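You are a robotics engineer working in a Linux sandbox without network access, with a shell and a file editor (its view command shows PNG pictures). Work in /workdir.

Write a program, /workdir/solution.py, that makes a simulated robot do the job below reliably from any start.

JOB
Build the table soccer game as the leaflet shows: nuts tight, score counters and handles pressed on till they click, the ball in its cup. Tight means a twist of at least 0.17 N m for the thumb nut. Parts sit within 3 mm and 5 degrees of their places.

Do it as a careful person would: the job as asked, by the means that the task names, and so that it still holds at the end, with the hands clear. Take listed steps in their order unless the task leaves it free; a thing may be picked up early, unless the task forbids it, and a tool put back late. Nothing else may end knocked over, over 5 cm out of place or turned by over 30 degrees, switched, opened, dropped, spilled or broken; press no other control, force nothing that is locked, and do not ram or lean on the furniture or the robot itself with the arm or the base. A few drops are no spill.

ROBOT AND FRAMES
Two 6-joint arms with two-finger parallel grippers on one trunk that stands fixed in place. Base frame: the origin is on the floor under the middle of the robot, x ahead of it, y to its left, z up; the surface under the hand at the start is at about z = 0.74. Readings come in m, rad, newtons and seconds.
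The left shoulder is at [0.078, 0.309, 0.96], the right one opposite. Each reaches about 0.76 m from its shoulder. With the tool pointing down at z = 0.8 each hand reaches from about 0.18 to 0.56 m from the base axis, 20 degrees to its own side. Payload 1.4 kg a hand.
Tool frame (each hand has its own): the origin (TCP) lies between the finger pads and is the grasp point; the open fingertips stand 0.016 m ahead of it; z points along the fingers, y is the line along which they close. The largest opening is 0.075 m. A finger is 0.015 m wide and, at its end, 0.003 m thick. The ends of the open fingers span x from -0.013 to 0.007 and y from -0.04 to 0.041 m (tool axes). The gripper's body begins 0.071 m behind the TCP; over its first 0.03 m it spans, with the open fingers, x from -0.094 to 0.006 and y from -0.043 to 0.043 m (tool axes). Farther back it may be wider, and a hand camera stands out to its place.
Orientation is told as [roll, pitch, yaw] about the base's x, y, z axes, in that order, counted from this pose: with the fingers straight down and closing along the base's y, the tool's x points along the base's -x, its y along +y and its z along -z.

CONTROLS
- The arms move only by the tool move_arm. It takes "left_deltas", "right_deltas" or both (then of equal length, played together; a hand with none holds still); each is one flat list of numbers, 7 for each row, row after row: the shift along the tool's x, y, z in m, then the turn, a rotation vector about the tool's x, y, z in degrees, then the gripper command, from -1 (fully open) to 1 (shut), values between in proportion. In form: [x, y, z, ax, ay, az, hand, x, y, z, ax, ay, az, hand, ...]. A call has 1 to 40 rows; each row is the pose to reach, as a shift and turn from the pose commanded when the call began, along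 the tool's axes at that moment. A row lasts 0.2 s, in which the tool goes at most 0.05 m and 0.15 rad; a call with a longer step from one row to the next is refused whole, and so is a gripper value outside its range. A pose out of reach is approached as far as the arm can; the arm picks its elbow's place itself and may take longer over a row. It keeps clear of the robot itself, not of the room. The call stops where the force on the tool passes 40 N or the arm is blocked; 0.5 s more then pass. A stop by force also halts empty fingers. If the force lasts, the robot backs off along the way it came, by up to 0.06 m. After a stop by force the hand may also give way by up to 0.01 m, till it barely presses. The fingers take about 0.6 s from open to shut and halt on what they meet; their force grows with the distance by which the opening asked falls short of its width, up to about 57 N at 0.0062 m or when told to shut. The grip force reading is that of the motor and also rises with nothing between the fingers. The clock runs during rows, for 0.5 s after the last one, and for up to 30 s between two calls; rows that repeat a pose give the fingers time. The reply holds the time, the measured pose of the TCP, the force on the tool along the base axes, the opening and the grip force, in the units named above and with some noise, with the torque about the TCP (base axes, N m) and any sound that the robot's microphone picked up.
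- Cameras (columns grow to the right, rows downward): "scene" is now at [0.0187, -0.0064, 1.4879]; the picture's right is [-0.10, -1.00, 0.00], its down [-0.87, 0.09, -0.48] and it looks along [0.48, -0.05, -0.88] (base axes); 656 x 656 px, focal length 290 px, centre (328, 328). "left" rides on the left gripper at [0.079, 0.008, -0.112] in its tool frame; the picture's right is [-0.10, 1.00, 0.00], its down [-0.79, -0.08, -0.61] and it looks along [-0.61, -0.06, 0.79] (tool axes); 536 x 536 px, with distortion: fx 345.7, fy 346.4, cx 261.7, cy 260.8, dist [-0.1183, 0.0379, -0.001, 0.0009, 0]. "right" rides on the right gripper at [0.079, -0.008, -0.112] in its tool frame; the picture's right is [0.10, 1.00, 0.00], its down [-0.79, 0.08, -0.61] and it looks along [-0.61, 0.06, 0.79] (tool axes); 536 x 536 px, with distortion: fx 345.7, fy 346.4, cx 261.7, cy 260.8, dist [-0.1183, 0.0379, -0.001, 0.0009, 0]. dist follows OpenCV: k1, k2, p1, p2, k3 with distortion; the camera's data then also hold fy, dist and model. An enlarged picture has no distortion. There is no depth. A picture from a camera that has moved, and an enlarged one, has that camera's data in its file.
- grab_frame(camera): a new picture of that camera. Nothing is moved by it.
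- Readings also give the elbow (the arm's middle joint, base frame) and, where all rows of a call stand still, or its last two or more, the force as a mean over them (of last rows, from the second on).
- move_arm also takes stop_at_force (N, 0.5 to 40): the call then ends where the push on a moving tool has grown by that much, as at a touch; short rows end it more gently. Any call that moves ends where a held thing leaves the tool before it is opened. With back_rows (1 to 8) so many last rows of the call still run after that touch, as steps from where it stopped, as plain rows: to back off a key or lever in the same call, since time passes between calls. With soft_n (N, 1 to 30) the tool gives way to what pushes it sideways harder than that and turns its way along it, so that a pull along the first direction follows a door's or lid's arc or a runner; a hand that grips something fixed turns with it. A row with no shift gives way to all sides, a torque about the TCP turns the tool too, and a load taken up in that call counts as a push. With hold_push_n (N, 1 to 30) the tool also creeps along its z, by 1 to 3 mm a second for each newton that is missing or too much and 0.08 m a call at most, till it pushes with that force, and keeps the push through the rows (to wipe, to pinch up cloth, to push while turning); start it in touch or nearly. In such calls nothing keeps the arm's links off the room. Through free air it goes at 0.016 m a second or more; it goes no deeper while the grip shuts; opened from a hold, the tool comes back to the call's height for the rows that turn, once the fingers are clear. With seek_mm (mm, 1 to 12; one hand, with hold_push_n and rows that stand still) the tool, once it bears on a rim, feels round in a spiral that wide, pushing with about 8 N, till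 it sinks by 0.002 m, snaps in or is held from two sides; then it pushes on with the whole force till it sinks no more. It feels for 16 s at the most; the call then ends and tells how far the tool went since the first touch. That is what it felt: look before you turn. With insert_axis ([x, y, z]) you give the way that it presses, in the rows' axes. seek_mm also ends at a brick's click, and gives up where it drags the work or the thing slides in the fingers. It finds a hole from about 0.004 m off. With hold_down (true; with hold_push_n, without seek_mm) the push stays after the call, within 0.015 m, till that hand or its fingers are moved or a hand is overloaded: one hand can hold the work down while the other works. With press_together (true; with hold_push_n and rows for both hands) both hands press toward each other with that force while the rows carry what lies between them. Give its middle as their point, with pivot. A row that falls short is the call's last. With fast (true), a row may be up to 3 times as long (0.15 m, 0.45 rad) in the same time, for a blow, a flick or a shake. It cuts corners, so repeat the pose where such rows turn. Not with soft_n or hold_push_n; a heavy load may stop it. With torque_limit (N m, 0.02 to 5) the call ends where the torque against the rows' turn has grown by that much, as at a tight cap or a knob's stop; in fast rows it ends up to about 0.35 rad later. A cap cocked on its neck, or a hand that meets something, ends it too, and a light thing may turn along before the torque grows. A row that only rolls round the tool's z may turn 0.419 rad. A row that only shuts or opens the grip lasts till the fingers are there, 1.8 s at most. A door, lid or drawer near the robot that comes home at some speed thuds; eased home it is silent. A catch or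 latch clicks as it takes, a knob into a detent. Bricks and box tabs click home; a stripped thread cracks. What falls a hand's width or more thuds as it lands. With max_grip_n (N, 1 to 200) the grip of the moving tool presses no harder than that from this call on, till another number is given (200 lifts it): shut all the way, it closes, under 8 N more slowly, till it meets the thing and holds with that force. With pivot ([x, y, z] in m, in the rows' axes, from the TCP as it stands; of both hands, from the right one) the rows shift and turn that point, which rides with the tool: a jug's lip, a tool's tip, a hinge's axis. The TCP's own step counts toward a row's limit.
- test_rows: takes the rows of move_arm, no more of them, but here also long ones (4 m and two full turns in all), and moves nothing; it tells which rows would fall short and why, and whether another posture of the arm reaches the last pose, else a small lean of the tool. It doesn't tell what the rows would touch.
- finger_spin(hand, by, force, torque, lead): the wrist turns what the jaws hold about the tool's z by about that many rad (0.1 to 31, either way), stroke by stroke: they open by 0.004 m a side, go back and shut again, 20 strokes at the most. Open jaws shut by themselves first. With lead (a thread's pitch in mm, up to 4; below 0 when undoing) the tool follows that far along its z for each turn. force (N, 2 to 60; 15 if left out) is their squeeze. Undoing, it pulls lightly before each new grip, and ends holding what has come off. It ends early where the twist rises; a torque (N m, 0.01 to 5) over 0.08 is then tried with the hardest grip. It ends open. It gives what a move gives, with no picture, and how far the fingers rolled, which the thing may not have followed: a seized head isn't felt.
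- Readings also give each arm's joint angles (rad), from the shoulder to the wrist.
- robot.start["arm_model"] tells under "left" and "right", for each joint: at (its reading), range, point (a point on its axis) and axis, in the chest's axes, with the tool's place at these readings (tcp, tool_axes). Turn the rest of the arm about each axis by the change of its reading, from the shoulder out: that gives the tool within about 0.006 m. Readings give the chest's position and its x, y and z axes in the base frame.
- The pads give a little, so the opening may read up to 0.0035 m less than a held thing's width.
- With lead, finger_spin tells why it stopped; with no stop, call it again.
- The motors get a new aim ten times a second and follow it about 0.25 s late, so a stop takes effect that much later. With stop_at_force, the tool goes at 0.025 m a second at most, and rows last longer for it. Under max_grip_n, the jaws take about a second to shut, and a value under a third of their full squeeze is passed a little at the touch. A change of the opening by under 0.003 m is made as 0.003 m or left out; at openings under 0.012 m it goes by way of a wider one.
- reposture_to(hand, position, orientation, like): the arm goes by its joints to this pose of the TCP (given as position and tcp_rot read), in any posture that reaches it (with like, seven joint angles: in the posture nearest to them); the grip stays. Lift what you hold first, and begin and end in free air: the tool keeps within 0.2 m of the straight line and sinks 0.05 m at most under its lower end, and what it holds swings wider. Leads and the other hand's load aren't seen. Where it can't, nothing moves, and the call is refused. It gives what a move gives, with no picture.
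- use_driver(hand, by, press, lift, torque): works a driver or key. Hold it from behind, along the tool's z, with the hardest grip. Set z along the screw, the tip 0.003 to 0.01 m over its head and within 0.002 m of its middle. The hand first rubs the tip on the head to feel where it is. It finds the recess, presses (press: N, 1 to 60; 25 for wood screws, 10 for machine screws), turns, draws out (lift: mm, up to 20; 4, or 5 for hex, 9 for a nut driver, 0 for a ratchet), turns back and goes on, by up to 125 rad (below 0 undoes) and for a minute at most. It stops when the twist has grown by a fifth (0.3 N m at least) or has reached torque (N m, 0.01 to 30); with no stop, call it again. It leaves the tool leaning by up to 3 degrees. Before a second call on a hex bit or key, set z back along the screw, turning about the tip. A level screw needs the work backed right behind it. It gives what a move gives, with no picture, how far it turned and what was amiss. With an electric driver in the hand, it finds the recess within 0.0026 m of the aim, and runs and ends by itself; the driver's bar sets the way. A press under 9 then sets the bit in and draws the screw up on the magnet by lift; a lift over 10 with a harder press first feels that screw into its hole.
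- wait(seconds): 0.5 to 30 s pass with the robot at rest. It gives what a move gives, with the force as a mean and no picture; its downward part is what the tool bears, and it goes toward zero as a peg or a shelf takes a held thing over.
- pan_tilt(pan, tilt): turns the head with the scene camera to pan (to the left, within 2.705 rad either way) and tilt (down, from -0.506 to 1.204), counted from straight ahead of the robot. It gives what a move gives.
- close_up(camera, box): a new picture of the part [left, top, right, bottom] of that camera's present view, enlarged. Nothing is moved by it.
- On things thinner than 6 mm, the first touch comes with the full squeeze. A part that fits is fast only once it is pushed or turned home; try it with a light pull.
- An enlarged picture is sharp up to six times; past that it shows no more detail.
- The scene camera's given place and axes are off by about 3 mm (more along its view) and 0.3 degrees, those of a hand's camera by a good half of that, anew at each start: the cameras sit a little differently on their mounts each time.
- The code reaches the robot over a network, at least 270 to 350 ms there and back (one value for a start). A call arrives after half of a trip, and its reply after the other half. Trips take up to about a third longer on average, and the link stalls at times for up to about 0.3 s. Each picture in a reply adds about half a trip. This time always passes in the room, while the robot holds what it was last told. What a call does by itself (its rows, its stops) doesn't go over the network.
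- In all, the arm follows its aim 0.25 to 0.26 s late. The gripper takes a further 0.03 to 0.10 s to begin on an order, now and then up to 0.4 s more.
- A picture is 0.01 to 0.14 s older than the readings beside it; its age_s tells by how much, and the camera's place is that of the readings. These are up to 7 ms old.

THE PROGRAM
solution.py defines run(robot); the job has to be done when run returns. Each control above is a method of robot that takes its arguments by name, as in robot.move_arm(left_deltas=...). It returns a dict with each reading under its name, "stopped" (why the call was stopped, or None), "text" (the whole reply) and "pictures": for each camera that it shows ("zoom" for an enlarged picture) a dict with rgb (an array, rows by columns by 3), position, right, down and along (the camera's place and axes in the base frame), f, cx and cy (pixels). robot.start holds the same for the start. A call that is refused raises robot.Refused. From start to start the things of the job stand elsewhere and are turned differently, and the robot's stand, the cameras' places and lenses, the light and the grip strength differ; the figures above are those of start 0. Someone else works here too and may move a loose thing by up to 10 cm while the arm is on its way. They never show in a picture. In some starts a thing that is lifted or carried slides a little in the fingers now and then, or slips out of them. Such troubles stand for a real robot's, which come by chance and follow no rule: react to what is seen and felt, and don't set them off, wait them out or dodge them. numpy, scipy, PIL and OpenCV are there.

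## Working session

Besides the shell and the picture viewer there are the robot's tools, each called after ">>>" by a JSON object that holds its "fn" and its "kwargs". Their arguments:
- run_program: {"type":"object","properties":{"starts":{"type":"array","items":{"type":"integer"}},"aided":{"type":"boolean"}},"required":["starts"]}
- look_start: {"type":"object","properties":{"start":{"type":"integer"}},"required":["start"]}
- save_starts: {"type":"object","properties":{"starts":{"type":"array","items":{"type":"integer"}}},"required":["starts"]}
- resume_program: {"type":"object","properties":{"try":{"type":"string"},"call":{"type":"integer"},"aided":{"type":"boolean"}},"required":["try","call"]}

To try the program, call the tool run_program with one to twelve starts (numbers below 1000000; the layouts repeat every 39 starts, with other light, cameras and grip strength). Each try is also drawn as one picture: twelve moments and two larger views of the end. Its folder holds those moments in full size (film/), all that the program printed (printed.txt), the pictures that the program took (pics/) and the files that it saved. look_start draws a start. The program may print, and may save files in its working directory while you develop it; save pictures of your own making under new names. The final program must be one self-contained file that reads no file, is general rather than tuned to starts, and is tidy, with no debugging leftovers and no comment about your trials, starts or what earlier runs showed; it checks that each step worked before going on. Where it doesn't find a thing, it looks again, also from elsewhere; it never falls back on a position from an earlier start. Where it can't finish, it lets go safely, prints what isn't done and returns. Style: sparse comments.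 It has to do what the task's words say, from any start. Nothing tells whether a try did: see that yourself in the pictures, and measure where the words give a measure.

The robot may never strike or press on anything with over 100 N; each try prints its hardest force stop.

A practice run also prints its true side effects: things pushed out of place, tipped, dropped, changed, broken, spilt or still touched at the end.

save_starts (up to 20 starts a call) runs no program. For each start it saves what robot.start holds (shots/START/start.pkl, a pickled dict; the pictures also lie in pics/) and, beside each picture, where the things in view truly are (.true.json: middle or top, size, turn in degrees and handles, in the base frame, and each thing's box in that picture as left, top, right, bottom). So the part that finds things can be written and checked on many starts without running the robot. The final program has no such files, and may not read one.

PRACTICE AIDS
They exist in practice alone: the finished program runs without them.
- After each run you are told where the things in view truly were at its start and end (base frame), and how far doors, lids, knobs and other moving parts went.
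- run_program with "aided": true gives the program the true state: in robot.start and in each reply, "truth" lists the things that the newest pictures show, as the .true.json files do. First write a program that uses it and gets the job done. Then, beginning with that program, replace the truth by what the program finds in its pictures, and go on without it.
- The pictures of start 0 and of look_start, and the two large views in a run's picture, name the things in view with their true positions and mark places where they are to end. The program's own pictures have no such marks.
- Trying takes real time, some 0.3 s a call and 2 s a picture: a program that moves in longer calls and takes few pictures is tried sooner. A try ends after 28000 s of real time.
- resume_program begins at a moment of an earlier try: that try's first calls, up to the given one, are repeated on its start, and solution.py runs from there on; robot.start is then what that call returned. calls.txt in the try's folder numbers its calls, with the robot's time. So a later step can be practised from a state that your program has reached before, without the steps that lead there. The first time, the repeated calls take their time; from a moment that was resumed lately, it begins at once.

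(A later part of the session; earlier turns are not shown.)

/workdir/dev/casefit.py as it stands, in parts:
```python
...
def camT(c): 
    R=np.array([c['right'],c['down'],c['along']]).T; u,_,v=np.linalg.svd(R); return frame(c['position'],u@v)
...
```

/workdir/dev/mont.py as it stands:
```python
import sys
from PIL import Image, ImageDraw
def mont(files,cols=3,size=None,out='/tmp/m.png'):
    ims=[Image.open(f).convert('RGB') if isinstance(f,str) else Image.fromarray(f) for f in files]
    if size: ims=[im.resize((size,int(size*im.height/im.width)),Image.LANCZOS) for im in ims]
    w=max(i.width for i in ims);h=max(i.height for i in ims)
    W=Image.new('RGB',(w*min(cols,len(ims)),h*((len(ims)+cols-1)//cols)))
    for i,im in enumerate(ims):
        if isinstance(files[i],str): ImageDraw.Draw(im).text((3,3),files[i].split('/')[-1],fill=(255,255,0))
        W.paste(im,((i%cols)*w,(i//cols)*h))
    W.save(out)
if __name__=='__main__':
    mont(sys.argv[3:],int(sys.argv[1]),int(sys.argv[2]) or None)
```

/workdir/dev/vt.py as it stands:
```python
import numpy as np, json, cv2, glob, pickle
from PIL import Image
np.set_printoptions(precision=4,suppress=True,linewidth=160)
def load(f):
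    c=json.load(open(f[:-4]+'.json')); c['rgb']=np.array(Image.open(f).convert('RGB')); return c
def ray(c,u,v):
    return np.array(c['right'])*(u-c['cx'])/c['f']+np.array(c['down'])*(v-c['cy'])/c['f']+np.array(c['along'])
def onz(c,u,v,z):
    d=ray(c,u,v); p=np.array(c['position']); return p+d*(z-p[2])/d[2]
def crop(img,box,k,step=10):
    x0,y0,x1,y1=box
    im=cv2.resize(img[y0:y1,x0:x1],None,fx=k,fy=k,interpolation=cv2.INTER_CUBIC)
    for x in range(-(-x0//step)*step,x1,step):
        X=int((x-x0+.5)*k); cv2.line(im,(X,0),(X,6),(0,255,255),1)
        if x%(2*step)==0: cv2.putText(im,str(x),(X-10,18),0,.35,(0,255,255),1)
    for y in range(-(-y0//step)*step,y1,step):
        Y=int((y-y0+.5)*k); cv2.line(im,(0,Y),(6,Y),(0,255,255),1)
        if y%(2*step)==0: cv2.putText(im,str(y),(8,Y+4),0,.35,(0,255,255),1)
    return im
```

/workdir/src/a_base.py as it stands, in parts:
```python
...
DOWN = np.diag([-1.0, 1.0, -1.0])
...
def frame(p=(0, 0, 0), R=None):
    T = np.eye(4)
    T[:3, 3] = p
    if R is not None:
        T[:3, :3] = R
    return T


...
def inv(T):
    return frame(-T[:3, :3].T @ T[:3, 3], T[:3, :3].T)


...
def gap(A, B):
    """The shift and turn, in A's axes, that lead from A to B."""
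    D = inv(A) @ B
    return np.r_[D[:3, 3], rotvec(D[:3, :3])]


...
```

View /tmp/m.png

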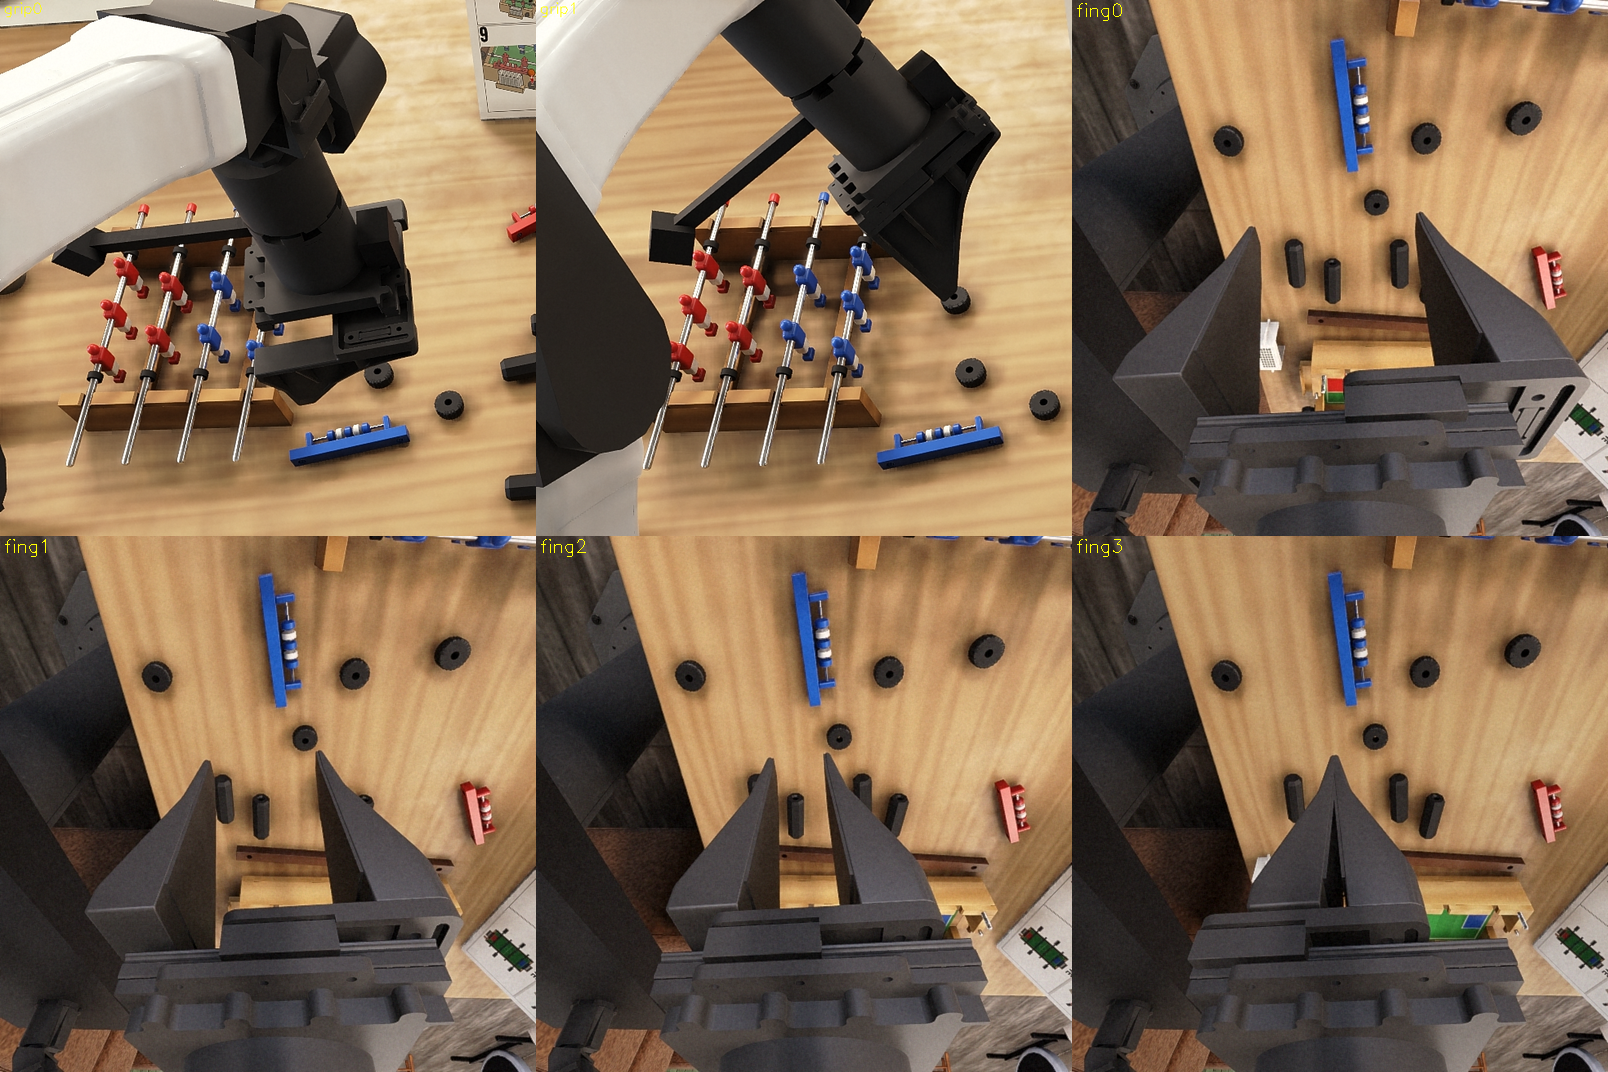

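```bash
cd /workdir && python3 dev/mont.py 7 230 $(for i in $(seq 0 26); do echo shots/$i/pics/000_right.png; done); python3 - <<'E'
import json,glob
print(sorted({t['foot_top_z'][0] for f in glob.glob('/workdir/shots/*/pics/000_scene.true.json') for t in json.load(open(f))['things'] if 'case' in t['name']}))
print(sorted({(t['name'],tuple(t['size']),t['tilt']) for f in glob.glob('/workdir/shots/*/pics/*.true.json') for t in json.load(open(f))['things']}))
E
```

```text
[0.74]
[('blue attack rod', (0.054, 0.011, 0.272), 90), ('blue defense rod', (0.054, 0.011, 0.272), 90), ('goal', (0.072, 0.03, 0.04), 0), ('red attack rod', (0.054, 0.011, 0.272), 90), ('red defense rod', (0.054, 0.011, 0.272), 90), ('rod handle', (0.02, 0.02, 0.062), 90), ('side rail', (0.018, 0.3, 0.012), 0), ('small ball', (0.022, 0.022, 0.022), 0), ('soccer game case', (0.19, 0.351, 0.082), 0), ('thumb nut', (0.025, 0.024, 0.012), 0)]
```

View /tmp/m.png

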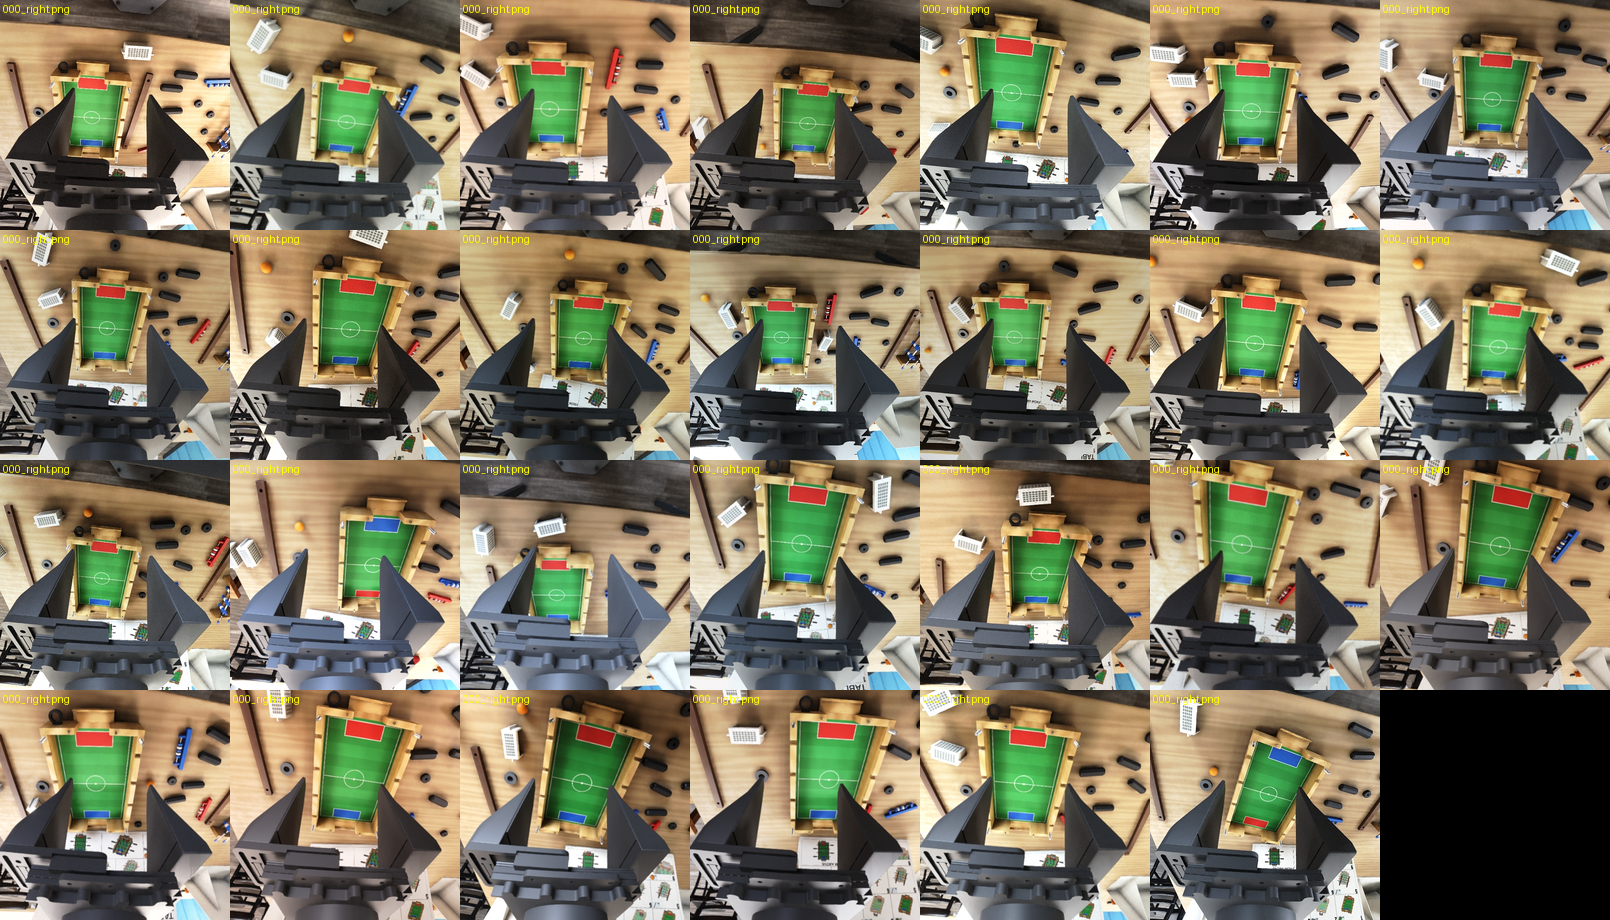

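```bash
cd /workdir && python3 - <<'E'
import pickle,numpy as np,sys
sys.path.insert(0,'dev')
from casefit import *
def toolT(e,h): return frame(e[h+'_position'],Rotation.from_euler('xyz',e[h+'_tcp_rot']).as_matrix()@DOWN)
s=pickle.load(open('shots/0/start.pkl','rb'))
c0=s['pictures']['left']; print({k:v for k,v in c0.items() if k!='rgb'})
m=inv(toolT(s,'left'))@camT(c0); print(m)
for t in ('fing0','nut0','counter1','rod2'):
    c,e,last=pickle.load(open(f'runs/005_start0/p_{t}.pkl','rb'))
    print({k:v for k,v in c.items() if k!='rgb'}); print({k:v for k,v in e.items() if k not in('truth','pictures')})
    print(gap(m,inv(toolT(last,'left'))@camT(c)))
print(last['text'])
print(list(s.keys()))
E
cat runs/007_start0/printed.txt | tail -50 | cut -c1-220
```

```text
{'position': array([0.2054, 0.4388, 1.0787]), 'right': array([0.0931, 0.9956, 0.0116]), 'down': array([ 0.7893, -0.0809,  0.6087]), 'along': array([ 0.607 , -0.0475, -0.7934]), 'f': 345.7, 'cx': 261.7, 'cy': 260.8, 'fy': 346.4, 'dist': array([-0.1183,  0.0379, -0.001 ,  0.0009,  0.    ]), 'model': 'radial', 'age_s': 0.104}
[[-0.097  -0.7865 -0.6099  0.0783]
 [ 0.9953 -0.0767 -0.0594  0.0084]
 [-0.0001 -0.6128  0.7902 -0.1115]
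 [ 0.      0.      0.      1.    ]]
{'position': array([0.4085, 0.28  , 1.0334]), 'right': array([ 0.997 , -0.078 ,  0.0082]), 'down': array([-0.0669, -0.7905,  0.6087]), 'along': array([-0.0409, -0.6075, -0.7933]), 'f': 313.2, 'cx': 262.5, 'cy': 259.6, 'age_s': 0.102}
{'stopped': None, 'text': '0.91 times; it has an f, cx and cy of its own', '0.91 times; it has an f, cx and cy of its own': ''}
[ 0.0002 -0.0012 -0.0009  0.0012 -0.0008  0.0002]
{'position': array([0.2711, 0.2034, 0.9092]), 'right': array([ 0.096 ,  0.9954, -0.002 ]), 'down': array([ 0.7825, -0.0742,  0.6182]), 'along': array([ 0.6152, -0.061 , -0.786 ]), 'f': 1428.0, 'cx': 325.7, 'cy': 989.7, 'age_s': 0.105}
{'stopped': None, 'text': '4.13 times; it has an f, cx and cy of its own', '4.13 times; it has an f, cx and cy of its own': ''}
[ 0.0001  0.0001 -0.0002  0.0005  0.0016 -0.0001]
{'position': array([0.3173, 0.1793, 0.9313]), 'right': array([0.0952, 0.9953, 0.0178]), 'down': array([ 0.6697, -0.0772,  0.7386]), 'along': array([ 0.7365, -0.0584, -0.6739]), 'f': 625.4, 'cx': 304.4, 'cy': 508.9, 'age_s': 0.102}
{'stopped': None, 'text': '1.81 times; it has an f, cx and cy of its own', '1.81 times; it has an f, cx and cy of its own': ''}
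[ 0.0004  0.0002  0.0001  0.0004 -0.0006 -0.0007]
{'position': array([0.5253, 0.436 , 1.0106]), 'right': array([ 0.9951, -0.0986, -0.0031]), 'down': array([-0.0757, -0.7844,  0.6156]), 'along': array([-0.0631, -0.6124, -0.7881]), 'f': 1050.9, 'cx': 255.3, 'cy': 543.8, 'age_s': 0.09}
{'stopped': None, 'text': '3.04 times; it has an f, cx and cy of its own', '3.04 times; it has an f, cx and cy of its own': ''}
[ 0.     -0.0011 -0.0011 -0.0001  0.001   0.0012]
time: 55.2
left_position: [0.5161, 0.3558, 0.8992]
left_tcp_rot: [-0.005, -0.003, -1.572]
left_contact_force: [-0.2, -0.7, -0.8]
left_ft_torque: [0.0, 0.04, 0.06]
left_grip_width: 0.0749
left_grasp_force: 0.1
left_joint angles: [-0.028, 0.778, 0.0, 1.066, 1.302, 1.567, -1.6]
left_elbow: [0.265, 0.306, 1.1481]
right_position: [0.2992, -0.3502, 0.9811]
right_tcp_rot: [-0.004, -0.005, -0.005]
right_contact_force: [-0.3, 0.5, 0.7]
right_ft_torque: [-0.02, 0.02, 0.0]
right_grip_width: 0.0749
right_grasp_force: 0.0
right_joint angles: [-0.175, 0.054, 0.0, 1.765, 1.318, 1.574, -0.169]
right_elbow: [0.0939, -0.3061, 1.224]
left joints allow a turn about the tool's z of: [0.349, -1.222]
chest position: [0.0, -0.0, 0.96]
chest axes: [[1.0, 0.0, 0.0], [0.0, 1.0, 0.0], [0.0, 0.0, 1.0]]
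head pan, tilt: [-0.098, 1.073]
['stopped', 'text', 'time', 'left_position', 'left_tcp_rot', 'left_contact_force', 'left_ft_torque', 'left_grip_width', 'left_grasp_force', 'left_joint angles', 'left_elbow', 'right_position', 'right_tcp_rot', 'right_contact_force', 'right_ft_torque', 'right_grip_width', 'right_grasp_force', 'right_joint angles', 'right_elbow', 'chest position', 'chest axes', 'head pan, tilt', 'pictures', 'arm_model']
dither dir -++--- lag [-0.38  0.19  0.52 -0.16 -0.28 -0.45] tau [ 0.13 -0.45 -0.64 -0.28  0.06  0.01] p [1.62 3.14 3.18] F [1.5, 0.5, 1.2] 
dither dir -++--- lag [-0.18  0.55  0.77 -0.24 -0.35 -0.44] tau [ 0.12 -0.11  0.03  0.12  0.04  0.02] p [3.07 2.25 6.32] F [-0.4, 0.2, 0.4] 
dither dir -++--- lag [-0.57  0.11  0.45 -0.13 -0.28 -0.07] tau [ 0.19 -0.03 -0.25 -0.21  0.07 -0.01] p [1.15 4.55 2.38] F [0.9, 0.6, 0.0] 
y+1 dir +0000- lag [-0.25  0.08  0.45 -0.21 -0.3  -0.21] tau [ 0.32 -0.26 -0.3  -0.1   0.16 -0.05] p [1.05 2.45 2.28] F [0.5, 1.0, 0.7] 
y+1 dir +0000- lag [-0.17  0.13  0.28 -0.09 -0.3  -0.17] tau [-0.37 -0.23 -0.55 -0.38 -0.18  0.09] p [0.85 1.95 1.88] F [1.8, -0.9, 0.4] 
y+1 dir +0000- lag [-0.13  0.18  0.2  -0.06 -0.3  -0.21] tau [-0.35  0.14  0.02 -0.07 -0.15  0.04] p [0.65 1.65 1.88] F [0.4, -0.9, -0.4] 
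y+1 dir +0000- lag [-0.05  0.2   0.17 -0.05 -0.29 -0.18] tau [-0.02  0.   -0.11 -0.09  0.    0.01] p [0.65 1.15 1.88] F [0.5, 0.0, 0.0] 
y+1 dir +0000- lag [ 0.01  0.23  0.08  0.01 -0.29 -0.13] tau [-0.12  0.08 -0.1  -0.15 -0.05  0.04] p [0.55 0.75 1.68] F [0.7, -0.3, -0.3] 
y+1 dir +0000- lag [ 0.1   0.3  -0.01  0.03 -0.29 -0.16] tau [-0.08 -0.18 -0.43 -0.28 -0.02  0.03] p [0.35 0.15 1.78] F [1.4, -0.1, 0.4] 
x-1 dir 0-+-00 lag [ 0.12  0.07  0.33 -0.08 -0.29 -0.18] tau [-0.01 -0.09 -0.22 -0.14  0.02  0.03] p [1.35 0.15 1.68] F [0.7, 0.0, 0.2] 
x-1 dir 0-+-00 lag [ 0.13 -0.15  0.22  0.07 -0.26 -0.19] tau [-0.08 -0.15 -0.55 -0.42  0.01 -0.01] p [ 1.25 -0.05 -0.12] F [1.9, 0.1, 0.2] 
x-1 dir 0-+-00 lag [ 0.1  -0.43  0.18 -0.07 -0.27 -0.16] tau [-0.05  0.1   0.38  0.33 -0.02  0.05] p [ 0.15  0.05 -1.82] F [-1.2, -0.4, 0.0] 
x-1 dir 0-+-00 lag [ 0.1  -0.63  0.4  -0.09 -0.27 -0.16] tau [-0.17 -0.01 -0.77 -0.75 -0.06  0.04] p [ 0.95  0.15 -2.22] F [3.1, -0.1, -0.5] 
x-1 dir 0-+-00 lag [ 0.17 -0.8   0.64 -0.15 -0.33 -0.12] tau [-0.   -0.34 -1.17 -0.89 -0.01  0.02] p [ 1.75  0.05 -2.32] F [3.9, 0.5, 0.4] 
x-1 dir 0-+-00 lag [ 0.17 -0.91  0.47 -0.17 -0.31 -0.23] tau [-0.17 -0.11 -0.8  -0.68 -0.04 -0.  ] p [ 0.75 -0.25 -3.52] F [3.0, 0.0, -0.1] 
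go dir --+-0+ lag [-0.18 -0.93  0.55 -0.2  -0.04  0.41] tau [ 0.07 -0.19 -1.17 -0.92  0.06  0.02] p [ 1.3  1.2 -2.6] F [3.9, -0.4, -0.1] 
go dir 0++-00 lag [-0.08  0.55  0.6  -0.23 -0.01  0.31] tau [-0.09 -0.41 -0.68 -0.32 -0.03 -0.02] p [5.  0.  4.5] F [1.5, -0.4, 0.6] 
down dir 000000 lag [-0.09  0.6   0.45 -0.47  0.03  0.26] tau [ 0.07 -0.03 -0.09 -0.05  0.07 -0.02] p [3.2 0.1 4.5] F [0.3, 0.2, 0.0] 
down dir 000000 lag [-0.14  0.54  0.6  -0.44  0.02  0.26] tau [-0.01 -0.19 -0.28 -0.12  0.02 -0.01] p [4.3 0.3 4.5] F [0.6, -0.1, 0.3] 
down dir 000000 lag [-0.14  0.61  0.55 -0.46  0.02  0.26] tau [ 0.16 -0.36 -0.11  0.11  0.1  -0.05] p [4.2 0.3 4.7] F [-0.1, 0.6, 1.4] 
down dir 000000 lag [-0.1   0.64  0.58 -0.42 -0.06  0.22] tau [ 0.12 -0.14 -0.02  0.09  0.07 -0.02] p [4.8 0.2 4.9] F [0.0, 0.4, 0.7] 
down dir 000000 lag [-0.17  0.66  0.51 -0.59  0.03  0.29] tau [ 0.3  -0.03  0.12  0.15  0.14 -0.03] p [3.8 0.5 4.9] F [-0.2, 1.0, 0.5] 
down dir 000000 lag [-0.16  1.64  0.48 -1.42  0.02  0.28] tau [ 0.02 -1.94 -1.05  0.14  0.02 -0.03] p [ 3.7  0.5 10.3] F [0.4, 0.1, 6.4] 
down dir 000000 lag [-0.16  2.55  0.57 -2.42  0.02  0.28] tau [-0.04 -2.68 -0.99  0.57 -0.06  0.  ] p [ 3.7  0.5 15.8] F [-0.9, 0.0, 9.8] 
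down dir 000000 lag [-0.24  3.46  0.67 -3.44  0.02  0.25] tau [ 0.19 -3.55 -0.95  1.04  0.09 -0.09] p [ 3.9  0.9 21.3] F [-2.2, 1.1, 13.7] 
down dir 000000 lag [-0.17  4.31  0.86 -4.59  0.03  0.29] tau [ 0.15 -4.78 -1.34  1.34 -0.01 -0.06] p [ 3.9  0.5 26.8] F [-2.8, 1.0, 18.3] 
down dir 000000 lag [-0.16  5.02  1.25 -6.03  0.08  0.28] tau [ 0.25 -6.15 -2.1   1.41  0.07 -0.05] p [ 3.8  0.3 32.3] F [-2.4, 1.2, 22.6] 
down dir 000000 lag [-0.13  5.56  1.91 -7.75  0.04  0.25] tau [-0.17 -7.05 -2.53  1.55 -0.19  0.02] p [ 4.   0.2 37.8] F [-2.4, -0.2, 25.6] 
up dir 0--+00 lag [-0.14 -0.76  0.44 -0.21 -0.04  0.26] tau [ 0.09 -0.14 -0.59 -0.46  0.04  0.01] p [ 0.   1.1 -2.5] F [1.6, 0.0, -0.7] 
touch dir 0++-00 lag [-0.19  5.72  0.95 -5.98  0.02  0.31] tau [-0.21  0.09  0.15  0.07 -0.1   0.02] p [ 4.4  0.6 35.1] F [-0.4, -0.6, -0.1] stopped in row 5 (right hand): the force on the tool changed by as much as was 
time: 88.3
left_position: [0.2834, 0.4322, 0.9669]
left_tcp_rot: [0.012, 0.004, 0.004]
left_contact_force: [-0.1, -0.3, 0.0]
left_ft_torque: [0.01, 0.0, -0.06]
left_grip_width: 0.0749
left_grasp_force [0.3644, -0.3494, 0.7551]
still dir 000000 lag [-0.19  5.79  0.85 -5.83  0.    0.3 ] tau [-0.22 -0.07  0.04  0.07 -0.1   0.01] p [ 4.5  0.6 35.1] F [-0.3, -0.6, 0.4] 
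[0.3645, -0.3494, 0.7551]
up dir 0--+00 lag [-0.15  4.43  0.87 -5.83 -0.04  0.26] tau [ 0.02  0.11 -0.06 -0.11  0.03  0.  ] p [-2.8  1.5 28.5] F [0.4, 0.0, -0.6] 
[0.3572, -0.3485, 0.7785]
hold dir 000000 lag [-0.1   0.58  0.64  0.41  0.    0.22] tau [-0.13 -1.86 -0.82  0.33 -0.07  0.02] p [ 8.5 -0.5  4.1] F [-0.2, -0.4, 6.6] 
time: 93.1
left_position: [0.2834, 0.4322, 0.9669]
left_tcp_rot: [0.012, 0.004, 0.004]
left_contact_ [0.3685, -0.3505, 0.7541] 93.1
still dir 000000 lag [-0.08  0.48  0.78  0.23 -0.04  0.2 ] tau [-0.16 -1.77 -0.56  0.48 -0.11  0.03] p [ 8.5 -0.5  4.1] F [-0.9, -0.4, 6.7] 
[0.3685, -0.3505, 0.7541] 94.1
up dir 0--+00 lag [-0.04 -1.77 -0.92  2.   -0.02  0.27] tau [ 0.29  0.66  0.38 -0.06  0.2  -0.05] p [ -3.5   1.  -12.7] F [0.0, 1.0, -2.2] 
[0.3565, -0.349, 0.7773]
```

```bash
cd /workdir && df -h . /tmp | cat; du -sh runs/* shots; ls runs/005_start0/pics | head -8; python3 - <<'E'
import pickle,numpy as np,glob
from PIL import Image
c=pickle.load(open('/workdir/runs/005_start0/p_counter0.pkl','rb'))[0]
f=sorted(glob.glob('/workdir/runs/005_start0/pics/*zoom.png'))[0]
print(f,np.abs(np.array(Image.open(f).convert('RGB')).astype(int)-c['rgb']).max())
s=pickle.load(open('/workdir/shots/0/start.pkl','rb')); print(s['arm_model']['left'])
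E
```

```text
Filesystem      Size  Used Avail Use% Mounted on
/dev/vda        252G  2.0G   80G   3% /
/dev/vda        252G  2.0G   80G   3% /
1.5M	runs/002_start1
11M	runs/003_start0
22M	runs/004_start0
48M	runs/005_start0
84M	runs/006_start1
85M	runs/006_start2
87M	runs/006_start3
87M	runs/006_start4
5.6M	runs/007_start0
119M	shots
000_left.json
000_left.png
000_right.json
000_right.png
000_scene.json
000_scene.png
006_zoom.json
006_zoom.png
/workdir/runs/005_start0/pics/006_zoom.png 0
{'at': [-0.45344, 0.09774, 0.0, 1.77587, 1.26624, 1.58301, -0.44925], 'range': [[-2.58309, 3.01942], [-1.53589, 2.05949], [0.0, 0.0], [0.03491, 3.05433], [-1.53589, 1.53589], [0.03491, 3.10669], [-2.05949, 2.05949]], 'point': [[0.06, 0.3, -0.0409], [0.078, 0.3087, 0.0], [0.078, 0.3087, 0.0], [0.1012, 0.32, 0.2627], [0.3275, 0.4303, 0.2469], [0.3631, 0.4477, 0.173], [0.3275, 0.4308, 0.1376]], 'axis': [[0.0, 0.0, -1.0], [-0.438, 0.899, 0.0], [0.0, 0.0, 0.0], [-0.438, 0.899, 0.0], [-0.438, 0.899, 0.0], [0.899, 0.438, 0.0018], [0.0037, -0.0117, 0.9999]], 'slides': [False, False, False, False, False, False, False], 'tcp': [0.283, 0.4321, 0.0068], 'tool_axes': [[-1.0, -0.0041, 0.0037], [-0.0041, 0.9999, 0.0117], [-0.0037, 0.0117, -0.9999]]}
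```

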